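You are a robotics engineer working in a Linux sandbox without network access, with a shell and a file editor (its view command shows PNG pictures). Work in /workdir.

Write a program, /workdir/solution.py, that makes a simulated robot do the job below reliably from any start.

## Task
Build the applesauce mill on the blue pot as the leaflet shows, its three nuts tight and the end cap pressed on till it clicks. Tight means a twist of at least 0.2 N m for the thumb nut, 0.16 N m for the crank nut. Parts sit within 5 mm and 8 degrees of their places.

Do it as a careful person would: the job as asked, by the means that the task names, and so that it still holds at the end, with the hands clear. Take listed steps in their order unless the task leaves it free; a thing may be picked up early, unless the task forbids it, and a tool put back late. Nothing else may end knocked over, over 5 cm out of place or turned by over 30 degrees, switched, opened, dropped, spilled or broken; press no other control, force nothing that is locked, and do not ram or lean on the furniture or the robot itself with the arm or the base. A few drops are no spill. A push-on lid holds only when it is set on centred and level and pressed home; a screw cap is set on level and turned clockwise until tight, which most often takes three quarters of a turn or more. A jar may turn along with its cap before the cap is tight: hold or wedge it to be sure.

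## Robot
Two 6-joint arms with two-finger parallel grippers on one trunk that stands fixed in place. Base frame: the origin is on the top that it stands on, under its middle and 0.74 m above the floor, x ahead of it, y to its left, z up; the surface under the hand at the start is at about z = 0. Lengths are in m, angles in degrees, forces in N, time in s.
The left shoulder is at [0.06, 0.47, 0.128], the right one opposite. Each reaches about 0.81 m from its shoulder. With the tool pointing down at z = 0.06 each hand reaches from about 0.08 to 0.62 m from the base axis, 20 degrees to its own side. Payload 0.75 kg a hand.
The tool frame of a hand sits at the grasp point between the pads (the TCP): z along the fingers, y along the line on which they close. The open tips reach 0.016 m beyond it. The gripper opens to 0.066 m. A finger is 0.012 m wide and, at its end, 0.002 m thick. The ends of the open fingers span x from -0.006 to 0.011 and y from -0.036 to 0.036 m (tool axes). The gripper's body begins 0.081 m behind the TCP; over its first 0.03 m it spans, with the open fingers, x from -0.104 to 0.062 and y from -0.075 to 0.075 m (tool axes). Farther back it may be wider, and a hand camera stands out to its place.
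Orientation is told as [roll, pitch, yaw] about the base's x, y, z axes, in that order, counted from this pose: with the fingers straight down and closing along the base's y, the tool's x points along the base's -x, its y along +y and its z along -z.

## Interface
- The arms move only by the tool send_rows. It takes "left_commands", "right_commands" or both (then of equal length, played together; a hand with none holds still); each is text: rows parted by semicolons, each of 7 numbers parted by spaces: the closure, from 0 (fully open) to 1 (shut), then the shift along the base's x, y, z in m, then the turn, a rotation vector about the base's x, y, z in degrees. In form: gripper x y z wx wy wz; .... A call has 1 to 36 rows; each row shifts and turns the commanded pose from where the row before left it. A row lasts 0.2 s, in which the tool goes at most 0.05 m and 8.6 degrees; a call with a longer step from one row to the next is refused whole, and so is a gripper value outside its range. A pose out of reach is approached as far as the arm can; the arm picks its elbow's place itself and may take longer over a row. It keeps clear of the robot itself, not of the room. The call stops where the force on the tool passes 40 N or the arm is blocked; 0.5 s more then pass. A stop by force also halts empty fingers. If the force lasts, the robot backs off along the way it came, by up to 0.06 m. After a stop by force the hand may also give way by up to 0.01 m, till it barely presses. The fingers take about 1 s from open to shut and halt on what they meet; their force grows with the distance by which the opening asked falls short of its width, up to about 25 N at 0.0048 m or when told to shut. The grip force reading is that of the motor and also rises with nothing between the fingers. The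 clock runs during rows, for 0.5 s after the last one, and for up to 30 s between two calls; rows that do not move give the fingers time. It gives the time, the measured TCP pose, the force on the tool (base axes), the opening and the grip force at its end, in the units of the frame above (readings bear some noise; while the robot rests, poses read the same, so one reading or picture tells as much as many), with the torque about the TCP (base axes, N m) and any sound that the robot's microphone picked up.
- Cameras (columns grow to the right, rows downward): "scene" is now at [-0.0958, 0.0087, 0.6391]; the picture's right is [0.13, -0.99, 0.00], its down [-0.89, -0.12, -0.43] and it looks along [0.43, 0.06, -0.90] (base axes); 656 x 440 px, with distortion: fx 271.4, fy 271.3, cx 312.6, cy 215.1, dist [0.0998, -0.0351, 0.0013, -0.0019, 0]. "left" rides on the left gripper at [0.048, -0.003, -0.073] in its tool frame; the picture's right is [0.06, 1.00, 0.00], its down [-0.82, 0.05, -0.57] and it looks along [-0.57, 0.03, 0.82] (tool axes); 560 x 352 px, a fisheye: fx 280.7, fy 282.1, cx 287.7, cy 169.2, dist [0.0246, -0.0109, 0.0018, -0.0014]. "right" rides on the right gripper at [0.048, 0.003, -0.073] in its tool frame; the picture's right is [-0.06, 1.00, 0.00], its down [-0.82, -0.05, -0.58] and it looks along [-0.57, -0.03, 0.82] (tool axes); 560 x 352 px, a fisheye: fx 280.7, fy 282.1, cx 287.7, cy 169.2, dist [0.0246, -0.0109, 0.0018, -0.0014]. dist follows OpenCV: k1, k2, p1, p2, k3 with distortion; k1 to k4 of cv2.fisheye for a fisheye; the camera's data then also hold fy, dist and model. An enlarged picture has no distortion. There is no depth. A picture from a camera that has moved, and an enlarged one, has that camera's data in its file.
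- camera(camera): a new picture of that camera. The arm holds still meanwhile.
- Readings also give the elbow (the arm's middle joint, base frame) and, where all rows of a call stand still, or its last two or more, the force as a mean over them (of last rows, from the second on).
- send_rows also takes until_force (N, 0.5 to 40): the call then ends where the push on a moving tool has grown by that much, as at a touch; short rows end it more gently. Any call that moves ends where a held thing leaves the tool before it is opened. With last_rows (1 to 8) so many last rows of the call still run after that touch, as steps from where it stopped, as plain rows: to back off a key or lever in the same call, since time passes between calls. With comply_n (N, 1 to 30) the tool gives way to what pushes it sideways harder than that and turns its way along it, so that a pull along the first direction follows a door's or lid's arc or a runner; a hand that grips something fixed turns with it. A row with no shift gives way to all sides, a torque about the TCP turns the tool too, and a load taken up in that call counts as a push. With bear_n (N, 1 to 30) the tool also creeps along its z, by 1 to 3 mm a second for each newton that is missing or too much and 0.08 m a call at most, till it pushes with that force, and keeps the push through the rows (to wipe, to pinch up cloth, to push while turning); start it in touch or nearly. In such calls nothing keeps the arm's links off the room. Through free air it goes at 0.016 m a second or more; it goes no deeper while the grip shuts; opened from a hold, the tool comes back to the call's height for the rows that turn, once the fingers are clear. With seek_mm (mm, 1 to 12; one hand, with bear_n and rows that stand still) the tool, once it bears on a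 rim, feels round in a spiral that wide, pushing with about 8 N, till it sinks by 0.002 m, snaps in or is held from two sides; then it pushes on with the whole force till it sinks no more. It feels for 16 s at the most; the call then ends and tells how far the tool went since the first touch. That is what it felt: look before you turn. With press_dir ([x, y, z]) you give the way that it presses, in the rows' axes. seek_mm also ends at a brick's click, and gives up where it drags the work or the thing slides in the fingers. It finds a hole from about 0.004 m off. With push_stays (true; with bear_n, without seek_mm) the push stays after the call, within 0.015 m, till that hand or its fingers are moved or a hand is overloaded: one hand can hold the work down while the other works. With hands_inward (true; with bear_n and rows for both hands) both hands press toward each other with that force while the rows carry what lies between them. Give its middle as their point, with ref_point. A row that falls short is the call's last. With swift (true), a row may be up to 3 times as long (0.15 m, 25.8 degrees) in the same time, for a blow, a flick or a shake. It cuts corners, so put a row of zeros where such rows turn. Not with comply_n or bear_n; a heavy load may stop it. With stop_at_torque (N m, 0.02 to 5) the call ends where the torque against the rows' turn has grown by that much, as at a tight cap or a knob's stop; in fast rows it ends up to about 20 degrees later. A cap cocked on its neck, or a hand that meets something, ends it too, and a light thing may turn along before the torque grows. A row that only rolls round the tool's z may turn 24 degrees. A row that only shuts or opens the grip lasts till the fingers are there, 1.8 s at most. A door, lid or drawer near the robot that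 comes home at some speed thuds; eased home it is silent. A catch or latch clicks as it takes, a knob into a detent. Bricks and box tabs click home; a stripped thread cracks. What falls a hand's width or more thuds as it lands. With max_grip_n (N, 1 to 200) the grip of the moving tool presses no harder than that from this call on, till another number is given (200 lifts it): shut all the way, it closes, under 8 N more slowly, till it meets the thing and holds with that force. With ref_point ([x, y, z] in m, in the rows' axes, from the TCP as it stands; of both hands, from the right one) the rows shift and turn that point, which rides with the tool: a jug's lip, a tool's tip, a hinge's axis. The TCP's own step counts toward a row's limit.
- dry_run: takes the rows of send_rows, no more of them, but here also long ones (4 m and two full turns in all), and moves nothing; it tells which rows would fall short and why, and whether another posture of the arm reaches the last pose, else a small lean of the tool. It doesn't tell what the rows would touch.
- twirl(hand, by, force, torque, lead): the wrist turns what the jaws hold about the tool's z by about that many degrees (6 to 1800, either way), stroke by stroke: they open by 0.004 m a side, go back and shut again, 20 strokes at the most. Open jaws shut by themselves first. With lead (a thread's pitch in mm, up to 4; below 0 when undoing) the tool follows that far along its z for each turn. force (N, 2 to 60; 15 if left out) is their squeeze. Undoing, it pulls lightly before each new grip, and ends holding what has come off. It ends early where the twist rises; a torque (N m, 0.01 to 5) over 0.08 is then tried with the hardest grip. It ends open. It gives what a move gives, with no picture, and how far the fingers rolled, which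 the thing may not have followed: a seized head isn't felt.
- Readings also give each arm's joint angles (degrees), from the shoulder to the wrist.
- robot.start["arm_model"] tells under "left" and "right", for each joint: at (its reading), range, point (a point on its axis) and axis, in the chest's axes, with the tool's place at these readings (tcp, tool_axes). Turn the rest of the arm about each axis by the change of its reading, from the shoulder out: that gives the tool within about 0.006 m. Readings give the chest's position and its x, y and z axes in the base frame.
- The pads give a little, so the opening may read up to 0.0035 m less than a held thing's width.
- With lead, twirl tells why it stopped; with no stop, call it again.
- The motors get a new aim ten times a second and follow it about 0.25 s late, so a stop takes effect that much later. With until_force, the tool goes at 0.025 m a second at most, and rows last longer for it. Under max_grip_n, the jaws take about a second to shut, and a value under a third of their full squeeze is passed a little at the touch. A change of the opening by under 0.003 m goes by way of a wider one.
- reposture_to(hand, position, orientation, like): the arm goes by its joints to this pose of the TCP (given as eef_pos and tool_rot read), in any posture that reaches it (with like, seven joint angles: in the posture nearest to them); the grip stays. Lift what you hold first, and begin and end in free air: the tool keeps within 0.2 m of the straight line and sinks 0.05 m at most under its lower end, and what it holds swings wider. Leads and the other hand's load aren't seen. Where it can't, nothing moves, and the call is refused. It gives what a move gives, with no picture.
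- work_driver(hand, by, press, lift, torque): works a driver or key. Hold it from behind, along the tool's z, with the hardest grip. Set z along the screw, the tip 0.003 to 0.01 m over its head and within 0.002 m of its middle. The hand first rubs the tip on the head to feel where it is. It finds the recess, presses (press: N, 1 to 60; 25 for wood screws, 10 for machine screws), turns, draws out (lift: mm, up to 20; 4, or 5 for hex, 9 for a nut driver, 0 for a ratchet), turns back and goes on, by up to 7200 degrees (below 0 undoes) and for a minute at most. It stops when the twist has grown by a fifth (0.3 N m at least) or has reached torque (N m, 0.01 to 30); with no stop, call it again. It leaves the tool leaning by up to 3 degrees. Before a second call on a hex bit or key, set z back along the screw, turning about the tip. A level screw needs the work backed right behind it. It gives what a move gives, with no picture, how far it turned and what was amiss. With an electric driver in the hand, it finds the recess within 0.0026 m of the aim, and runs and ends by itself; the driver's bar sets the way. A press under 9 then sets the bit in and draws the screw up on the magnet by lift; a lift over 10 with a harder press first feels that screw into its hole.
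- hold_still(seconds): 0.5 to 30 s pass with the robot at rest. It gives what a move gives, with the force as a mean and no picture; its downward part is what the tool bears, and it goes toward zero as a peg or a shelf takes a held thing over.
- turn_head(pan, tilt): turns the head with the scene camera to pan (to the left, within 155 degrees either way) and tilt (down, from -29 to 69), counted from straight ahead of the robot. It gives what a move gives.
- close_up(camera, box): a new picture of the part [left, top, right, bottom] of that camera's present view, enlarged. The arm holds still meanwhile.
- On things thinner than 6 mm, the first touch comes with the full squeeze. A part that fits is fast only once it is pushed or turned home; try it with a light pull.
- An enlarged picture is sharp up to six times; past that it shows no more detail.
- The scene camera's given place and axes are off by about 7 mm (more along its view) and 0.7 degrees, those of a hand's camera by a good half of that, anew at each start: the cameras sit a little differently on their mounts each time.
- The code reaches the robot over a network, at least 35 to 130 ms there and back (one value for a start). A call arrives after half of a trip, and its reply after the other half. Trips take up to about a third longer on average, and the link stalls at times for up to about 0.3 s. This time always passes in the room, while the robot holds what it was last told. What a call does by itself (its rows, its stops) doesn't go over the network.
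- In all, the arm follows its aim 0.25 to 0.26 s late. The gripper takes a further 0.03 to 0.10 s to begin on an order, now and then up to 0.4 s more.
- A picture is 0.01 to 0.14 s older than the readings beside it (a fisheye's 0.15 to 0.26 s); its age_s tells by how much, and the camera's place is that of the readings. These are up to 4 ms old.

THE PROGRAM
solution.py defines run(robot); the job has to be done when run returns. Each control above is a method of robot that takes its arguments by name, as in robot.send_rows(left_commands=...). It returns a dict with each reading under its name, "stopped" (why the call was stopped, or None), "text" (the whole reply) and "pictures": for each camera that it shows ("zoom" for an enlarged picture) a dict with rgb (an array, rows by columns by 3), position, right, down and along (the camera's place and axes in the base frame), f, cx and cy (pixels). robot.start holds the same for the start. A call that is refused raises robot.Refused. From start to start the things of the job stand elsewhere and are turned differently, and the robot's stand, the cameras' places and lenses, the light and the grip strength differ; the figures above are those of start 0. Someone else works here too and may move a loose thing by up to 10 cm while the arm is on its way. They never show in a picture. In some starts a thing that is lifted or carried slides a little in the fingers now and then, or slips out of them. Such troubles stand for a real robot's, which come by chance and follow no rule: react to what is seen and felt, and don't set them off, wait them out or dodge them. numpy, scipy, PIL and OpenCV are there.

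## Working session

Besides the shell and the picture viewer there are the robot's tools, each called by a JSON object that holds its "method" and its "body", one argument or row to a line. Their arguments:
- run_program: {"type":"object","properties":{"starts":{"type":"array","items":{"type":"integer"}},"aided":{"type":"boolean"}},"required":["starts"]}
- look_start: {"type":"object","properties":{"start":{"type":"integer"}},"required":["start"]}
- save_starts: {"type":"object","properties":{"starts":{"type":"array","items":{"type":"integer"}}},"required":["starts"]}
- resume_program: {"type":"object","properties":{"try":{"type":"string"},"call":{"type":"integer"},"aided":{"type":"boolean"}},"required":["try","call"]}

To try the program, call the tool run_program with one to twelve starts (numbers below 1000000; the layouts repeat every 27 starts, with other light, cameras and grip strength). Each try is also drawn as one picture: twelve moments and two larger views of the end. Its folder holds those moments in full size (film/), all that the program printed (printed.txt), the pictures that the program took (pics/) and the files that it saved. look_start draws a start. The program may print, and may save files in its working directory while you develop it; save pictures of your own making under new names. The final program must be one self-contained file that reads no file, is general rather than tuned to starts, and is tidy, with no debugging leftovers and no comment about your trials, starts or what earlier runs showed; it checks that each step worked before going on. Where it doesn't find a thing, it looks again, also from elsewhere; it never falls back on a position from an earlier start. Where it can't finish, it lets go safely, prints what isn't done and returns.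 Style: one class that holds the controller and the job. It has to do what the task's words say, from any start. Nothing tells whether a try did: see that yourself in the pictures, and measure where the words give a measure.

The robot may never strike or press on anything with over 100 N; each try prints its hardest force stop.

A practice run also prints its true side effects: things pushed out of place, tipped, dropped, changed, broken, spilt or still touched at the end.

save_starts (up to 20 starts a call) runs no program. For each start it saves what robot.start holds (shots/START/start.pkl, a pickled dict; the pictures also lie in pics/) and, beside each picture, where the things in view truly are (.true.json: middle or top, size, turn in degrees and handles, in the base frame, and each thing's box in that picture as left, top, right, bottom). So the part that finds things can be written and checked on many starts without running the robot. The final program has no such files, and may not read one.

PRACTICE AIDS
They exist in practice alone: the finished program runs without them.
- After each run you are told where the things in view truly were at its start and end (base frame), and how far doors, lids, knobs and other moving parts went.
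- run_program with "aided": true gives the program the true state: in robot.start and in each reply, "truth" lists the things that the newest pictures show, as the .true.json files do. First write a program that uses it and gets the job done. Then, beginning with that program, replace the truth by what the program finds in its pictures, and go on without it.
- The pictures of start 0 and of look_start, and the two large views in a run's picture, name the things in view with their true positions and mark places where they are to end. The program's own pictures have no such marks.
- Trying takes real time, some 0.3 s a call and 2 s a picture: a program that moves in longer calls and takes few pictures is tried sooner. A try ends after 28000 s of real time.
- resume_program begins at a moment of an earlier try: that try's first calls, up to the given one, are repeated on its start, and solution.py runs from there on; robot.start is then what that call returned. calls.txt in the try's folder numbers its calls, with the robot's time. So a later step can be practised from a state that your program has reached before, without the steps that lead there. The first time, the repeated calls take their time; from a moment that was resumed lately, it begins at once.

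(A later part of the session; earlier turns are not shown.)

{"method": "run_program", "body": {
  "starts": [411,412,413,414,415,416]
}}

```text
start 411: the program ran to its end; ended at 1527 s after 1041 calls; force stops 0; side effects: none; picture: runs/057_start411/film.png
truly, at the start (base frame, m): enamel pot middle [0.424, 0.185, 0.04], turned 72.0 degrees; pot collar middle [0.316, -0.045, 0.009], turned -90.0 degrees; mill bowl middle [0.481, 0.536, 0.051], turned 9.0 degrees; sieve disc middle [0.201, 0.505, 0.011], turned 20.0 degrees; spindle middle [0.499, -0.228, 0.06], turned -92.0 degrees; sweep paddle middle [0.157, -0.103, 0.02], turned -30.0 degrees; spring middle [0.61, -0.249, 0.012], turned -63.0 degrees; thrust washer middle [0.281, 0.204, 0.004], turned -87.0 degrees; bridge bar middle [0.455, -0.073, 0.005], turned -89.0 degrees; bearing bush middle [0.507, 0.397, 0.009], turned 108.0 degrees; crank middle [0.547, -0.13, 0.025], turned 2.0 degrees; wooden grip middle [0.402, -0.265, 0.016], turned -150.0 degrees; thumb nut middle [0.31, 0.578, 0.007], turned -171.0 degrees; thumb nut middle [0.275, 0.373, 0.007], turned -116.0 degrees; crank nut middle [0.613, -0.193, 0.008], turned 58.0 degrees; end cap middle [0.509, -0.022, 0.008], turned -105.0 degrees
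truly, at the end (base frame, m): enamel pot middle [0.423, 0.185, 0.04], turned 72.0 degrees; pot collar middle [0.422, 0.185, 0.083], turned -34.0 degrees; mill bowl middle [0.42, 0.184, 0.125], turned 72.0 degrees; sieve disc middle [0.419, 0.182, 0.089], turned -1.0 degrees; spindle middle [0.42, 0.185, 0.139], turned -113.0 degrees; sweep paddle middle [0.419, 0.183, 0.102], turned -111.0 degrees; spring middle [0.419, 0.184, 0.134], turned 110.0 degrees; thrust washer middle [0.42, 0.185, 0.149], turned -94.0 degrees; bridge bar middle [0.42, 0.185, 0.158], turned 72.0 degrees; bearing bush middle [0.42, 0.186, 0.163], turned 60.0 degrees; crank middle [0.431, 0.217, 0.195], turned 71.0 degrees; wooden grip middle [0.441, 0.245, 0.194], turned -61.0 degrees; thumb nut middle [0.449, 0.269, 0.17], turned 111.0 degrees; thumb nut middle [0.392, 0.099, 0.17], turned -135.0 degrees; crank nut middle [0.42, 0.188, 0.19], turned -57.0 degrees; end cap middle [0.441, 0.247, 0.217], turned -50.0 degrees
The mill is built.

start 412: the program ran to its end; ended at 1555 s after 1041 calls; force stops 0; side effects: none; picture: runs/057_start412/film.png
truly, at the start (base frame, m): enamel pot middle [0.305, 0.091, 0.04], turned -86.0 degrees; pot collar middle [0.235, -0.164, 0.009], turned -106.0 degrees; mill bowl middle [0.394, 0.354, 0.051], turned -89.0 degrees; sieve disc middle [0.06, 0.208, 0.011], turned -23.0 degrees; spindle middle [0.456, -0.316, 0.06], turned -85.0 degrees; sweep paddle middle [0.16, -0.341, 0.02], turned -8.0 degrees; spring middle [0.577, -0.264, 0.012], turned -167.0 degrees; thrust washer middle [0.183, 0.175, 0.004], turned 44.0 degrees; bridge bar middle [0.43, -0.145, 0.005], turned -86.0 degrees; bearing bush middle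 [0.23, 0.489, 0.009], turned -155.0 degrees; crank middle [0.352, -0.345, 0.025], turned -113.0 degrees; wooden grip middle [0.412, -0.403, 0.016], turned 173.0 degrees; thumb nut middle [0.186, 0.35, 0.007], turned 5.0 degrees; thumb nut middle [0.238, 0.364, 0.007], turned -100.0 degrees; crank nut middle [0.437, 0.041, 0.008], turned 51.0 degrees; leaflet middle [0.591, -0.021, 0.133], turned -91.0 degrees
truly, at the end (base frame, m): enamel pot middle [0.305, 0.091, 0.04], turned -86.0 degrees; pot collar middle [0.307, 0.091, 0.083], turned -149.0 degrees; mill bowl middle [0.307, 0.093, 0.125], turned -85.0 degrees; sieve disc middle [0.307, 0.091, 0.089], turned 76.0 degrees; spindle middle [0.307, 0.092, 0.139], turned -174.0 degrees; sweep paddle middle [0.307, 0.091, 0.102], turned -81.0 degrees; spring middle [0.307, 0.092, 0.134], turned -140.0 degrees; thrust washer middle [0.307, 0.092, 0.149], turned 62.0 degrees; bridge bar middle [0.306, 0.092, 0.158], turned 95.0 degrees; bearing bush middle [0.307, 0.092, 0.163], turned 62.0 degrees; crank middle [0.303, 0.124, 0.196], turned 96.0 degrees; wooden grip middle [0.299, 0.154, 0.195], turned -144.0 degrees; thumb nut middle [0.315, 0.003, 0.17], turned -51.0 degrees; thumb nut middle [0.298, 0.182, 0.17], turned -101.0 degrees; crank nut middle [0.306, 0.094, 0.19], turned 169.0 degrees; end cap middle [0.299, 0.155, 0.219], turned 74.0 degrees
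The mill is built.

start 413: the program ran to its end; ended at 1540 s after 1040 calls; force stops 0; side effects: none; picture: runs/057_start413/film.png
truly, at the start (base frame, m): enamel pot middle [0.269, 0.067, 0.04], turned -96.0 degrees; pot collar middle [0.261, -0.166, 0.009], turned -90.0 degrees; mill bowl middle [0.389, 0.366, 0.051], turned -93.0 degrees; sieve disc middle [0.232, 0.269, 0.011], turned -89.0 degrees; spindle middle [0.435, -0.313, 0.06], turned -78.0 degrees; sweep paddle middle [0.223, -0.35, 0.02], turned 1.0 degrees; spring middle [0.36, -0.286, 0.012], turned -104.0 degrees; thrust washer middle [0.186, 0.402, 0.004], turned -138.0 degrees; bridge bar middle [0.446, -0.158, 0.005], turned -87.0 degrees; bearing bush middle [0.139, 0.325, 0.009], turned -178.0 degrees; crank middle [0.435, 0.029, 0.025], turned 77.0 degrees; wooden grip middle [0.639, -0.285, 0.016], turned -24.0 degrees; thumb nut middle [0.265, 0.449, 0.007], turned -100.0 degrees; thumb nut middle [0.271, 0.352, 0.007], turned -71.0 degrees; crank nut middle [0.516, -0.196, 0.008], turned -97.0 degrees; end cap middle [0.379, -0.21, 0.008], turned -15.0 degrees
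truly, at the end (base frame, m): enamel pot middle [0.269, 0.067, 0.04], turned -96.0 degrees; pot collar middle [0.271, 0.066, 0.083], turned -112.0 degrees; mill bowl middle [0.272, 0.066, 0.125], turned -98.0 degrees; sieve disc middle [0.271, 0.065, 0.089], turned -59.0 degrees; spindle middle [0.271, 0.067, 0.139], turned 79.0 degrees; sweep paddle middle [0.271, 0.065, 0.102], turned -104.0 degrees; spring middle [0.272, 0.066, 0.134], turned 105.0 degrees; thrust washer middle [0.272, 0.067, 0.149], turned -123.0 degrees; bridge bar middle [0.272, 0.067, 0.158], turned -98.0 degrees; bearing bush middle [0.271, 0.067, 0.163], turned 139.0 degrees; crank middle [0.276, 0.099, 0.195], turned 81.0 degrees; wooden grip middle [0.28, 0.129, 0.194], turned 114.0 degrees; thumb nut middle [0.259, -0.023, 0.17], turned -92.0 degrees; thumb nut middle [0.284, 0.156, 0.17], turned -61.0 degrees; crank nut middle [0.272, 0.069, 0.19], turned 62.0 degrees; end cap middle [0.281, 0.13, 0.218], turned 65.0 degrees
Setback: the paddle is not where it was.
The mill is built.

start 414: the program ran to its end; ended at 1561 s after 1072 calls; force stops 0; side effects: none; picture: runs/057_start414/film.png
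truly, at the start (base frame, m): enamel pot middle [0.283, 0.05, 0.04], turned 178.0 degrees; pot collar middle [0.247, -0.144, 0.009], turned 3.0 degrees; mill bowl middle [0.488, 0.428, 0.051], turned 100.0 degrees; sieve disc middle [0.397, 0.207, 0.011], turned 11.0 degrees; spindle middle [0.406, -0.309, 0.06], turned -90.0 degrees; sweep paddle middle [0.251, -0.314, 0.02], turned 14.0 degrees; spring middle [0.444, -0.016, 0.012], turned -40.0 degrees; thrust washer middle [0.304, 0.206, 0.004], turned -100.0 degrees; bridge bar middle [0.432, -0.149, 0.005], turned -91.0 degrees; bearing bush middle [0.19, 0.234, 0.009], turned 158.0 degrees; crank middle [0.537, -0.311, 0.025], turned -152.0 degrees; wooden grip middle [0.381, -0.133, 0.016], turned 167.0 degrees; thumb nut middle [0.333, 0.459, 0.007], turned 37.0 degrees; thumb nut middle [0.335, 0.394, 0.007], turned -101.0 degrees; crank nut middle [0.446, 0.034, 0.008], turned -7.0 degrees; end cap middle [0.494, 0.038, 0.008], turned 161.0 degrees
truly, at the end (base frame, m): enamel pot middle [0.283, 0.05, 0.04], turned 178.0 degrees; pot collar middle [0.285, 0.049, 0.083], turned 5.0 degrees; mill bowl middle [0.286, 0.051, 0.125], turned 0.0 degrees; sieve disc middle [0.288, 0.051, 0.089], turned -20.0 degrees; spindle middle [0.285, 0.051, 0.139], turned 179.0 degrees; sweep paddle middle [0.287, 0.051, 0.102], turned -1.0 degrees; spring middle [0.286, 0.051, 0.134], turned -159.0 degrees; thrust washer middle [0.285, 0.05, 0.149], turned 31.0 degrees; bridge bar middle [0.285, 0.051, 0.158], turned 179.0 degrees; bearing bush middle [0.284, 0.051, 0.163], turned 56.0 degrees; crank middle [0.251, 0.051, 0.195], turned -180.0 degrees; wooden grip middle [0.221, 0.051, 0.193], turned -132.0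 degrees; thumb nut middle [0.376, 0.05, 0.17], turned 36.0 degrees; thumb nut middle [0.196, 0.051, 0.17], turned 152.0 degrees; crank nut middle [0.282, 0.051, 0.19], turned -142.0 degrees; end cap middle [0.219, 0.051, 0.217], turned 161.0 degrees
Setback: the first thumb nut is not where it was.
Setback: the crank does not turn.
The mill is built.

start 415: the program ran to its end; ended at 1649 s after 1051 calls; force stops 0; side effects: none; picture: runs/057_start415/film.png
truly, at the start (base frame, m): enamel pot middle [0.344, 0.093, 0.04], turned 2.0 degrees; pot collar middle [0.151, -0.105, 0.009], turned -88.0 degrees; mill bowl middle [0.387, 0.317, 0.051], turned 96.0 degrees; sieve disc middle [0.122, 0.092, 0.011], turned -71.0 degrees; sweep paddle middle [0.24, -0.329, 0.02], turned 18.0 degrees; spring middle [0.286, -0.188, 0.012], turned 54.0 degrees; thrust washer middle [0.237, 0.328, 0.004], turned -10.0 degrees; bridge bar middle [0.428, -0.194, 0.005], turned 176.0 degrees; bearing bush middle [0.132, 0.365, 0.009], turned -179.0 degrees; crank middle [0.315, -0.068, 0.025], turned 126.0 degrees; wooden grip middle [0.443, -0.392, 0.016], turned -86.0 degrees; thumb nut middle [0.033, 0.25, 0.007], turned 111.0 degrees; thumb nut middle [0.265, 0.231, 0.007], turned 119.0 degrees; crank nut middle [0.417, -0.31, 0.008], turned -1.0 degrees; end cap middle [0.024, -0.242, 0.008], turned 7.0 degrees; leaflet middle [0.589, 0.075, 0.133], turned -90.0 degrees
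truly, at the end (base frame, m): enamel pot middle [0.345, 0.093, 0.04], turned 2.0 degrees; pot collar middle [0.346, 0.093, 0.083], turned -90.0 degrees; mill bowl middle [0.347, 0.093, 0.125], turned 2.0 degrees; sieve disc middle [0.349, 0.093, 0.089], turned -68.0 degrees; sweep paddle middle [0.348, 0.093, 0.102], turned 0.0 degrees; spring middle [0.348, 0.094, 0.134], turned -6.0 degrees; thrust washer middle [0.348, 0.094, 0.149], turned -132.0 degrees; bridge bar middle [0.348, 0.094, 0.158], turned -178.0 degrees; bearing bush middle [0.347, 0.094, 0.163], turned 35.0 degrees; crank middle [0.314, 0.093, 0.196], turned -178.0 degrees; wooden grip middle [0.284, 0.092, 0.195], turned -19.0 degrees; thumb nut middle [0.437, 0.095, 0.17], turned 68.0 degrees; thumb nut middle [0.257, 0.09, 0.17], turned -94.0 degrees; crank nut middle [0.346, 0.094, 0.19], turned -3.0 degrees; end cap middle [0.283, 0.093, 0.219], turned -6.0 degrees; shipping label middle [0.283, 0.635, 0.075], turned -90.0 degrees
Setback: the crank nut is not where it was.
The mill is built.

start 416: the program ran to its end; ended at 1651 s after 1063 calls; force stops 0; side effects: none; picture: runs/057_start416/film.png
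truly, at the start (base frame, m): enamel pot middle [0.364, 0.126, 0.04], turned -89.0 degrees; pot collar middle [0.27, -0.112, 0.009], turned -91.0 degrees; mill bowl middle [0.428, 0.424, 0.051], turned -82.0 degrees; sieve disc middle [0.2, 0.371, 0.011], turned -161.0 degrees; spindle middle [0.538, -0.277, 0.06], turned -95.0 degrees; sweep paddle middle [0.159, -0.267, 0.02], turned -1.0 degrees; spring middle [0.2, -0.341, 0.012], turned 49.0 degrees; thrust washer middle [0.206, 0.126, 0.004], turned -3.0 degrees; bridge bar middle [0.443, -0.12, 0.005], turned -89.0 degrees; bearing bush middle [0.218, 0.532, 0.009], turned 138.0 degrees; crank middle [0.504, -0.015, 0.025], turned 67.0 degrees; wooden grip middle [0.563, -0.117, 0.016], turned 100.0 degrees; thumb nut middle [0.233, 0.196, 0.007], turned -116.0 degrees; thumb nut middle [0.428, 0.265, 0.007], turned 1.0 degrees; crank nut middle [0.508, 0.118, 0.008], turned -147.0 degrees; end cap middle [0.397, -0.256, 0.008], turned -53.0 degrees
truly, at the end (base frame, m): enamel pot middle [0.364, 0.126, 0.04], turned -89.0 degrees; pot collar middle [0.365, 0.126, 0.083], turned -19.0 degrees; mill bowl middle [0.367, 0.126, 0.125], turned -91.0 degrees; sieve disc middle [0.367, 0.124, 0.089], turned -129.0 degrees; sweep paddle middle [0.367, 0.124, 0.102], turned -91.0 degrees; spring middle [0.368, 0.125, 0.134], turned 76.0 degrees; thrust washer middle [0.368, 0.126, 0.149], turned 63.0 degrees; bridge bar middle [0.367, 0.125, 0.158], turned -91.0 degrees; bearing bush middle [0.367, 0.126, 0.163], turned -57.0 degrees; crank middle [0.366, 0.159, 0.195], turned 91.0 degrees; wooden grip middle [0.365, 0.189, 0.194], turned 143.0 degrees; thumb nut middle [0.369, 0.215, 0.17], turned 48.0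 degrees; thumb nut middle [0.365, 0.036, 0.17], turned -75.0 degrees; crank nut middle [0.367, 0.128, 0.19], turned -170.0 degrees; end cap middle [0.365, 0.19, 0.218], turned 23.0 degrees; shipping label middle [0.333, 0.685, 0.075], turned -90.0 degrees
The mill is built.
```

```bash
cd /workdir; cmp solution.py runs/057_start411/solution.py && echo same; python - <<'EOF'
import glob,cv2,numpy as np
ims=[]
for d in sorted(glob.glob('runs/057_*')):
    im=cv2.imread(sorted(glob.glob(d+'/film/*.png'))[11]); cv2.putText(im,d[-3:],(4,20),0,0.7,(0,255,255),2); ims.append(im)
cv2.imwrite('v/b.jpg',np.vstack([np.hstack(ims[i:i+3]) for i in (0,3)]))
EOF
```

```text
same
```

View /workdir/v/b.jpg

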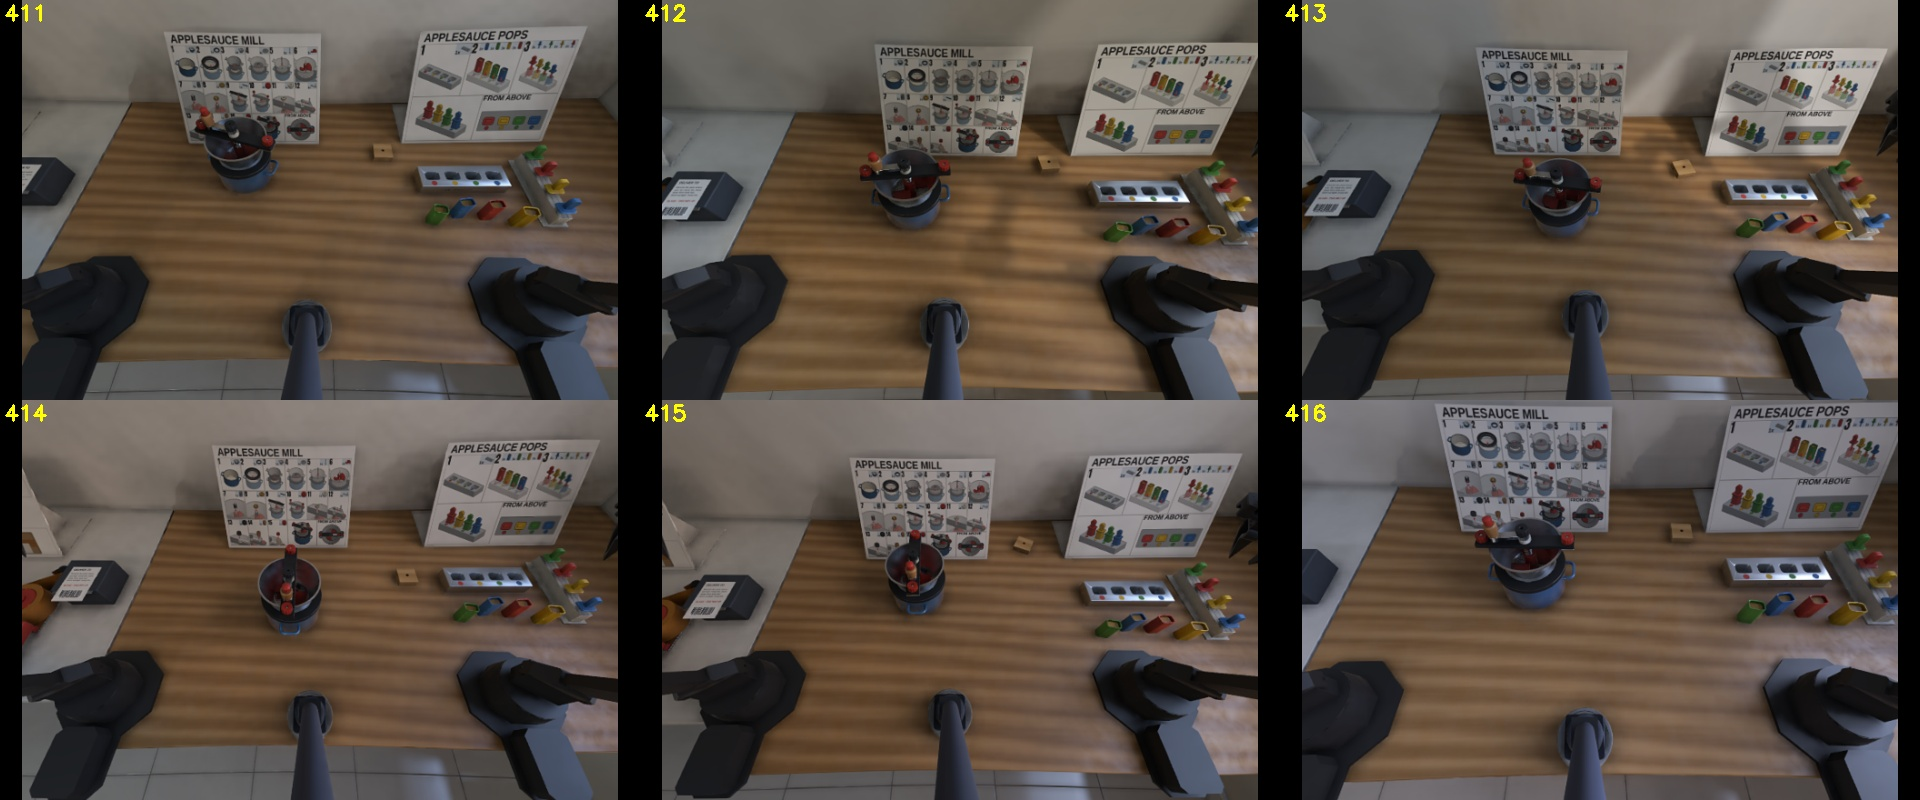

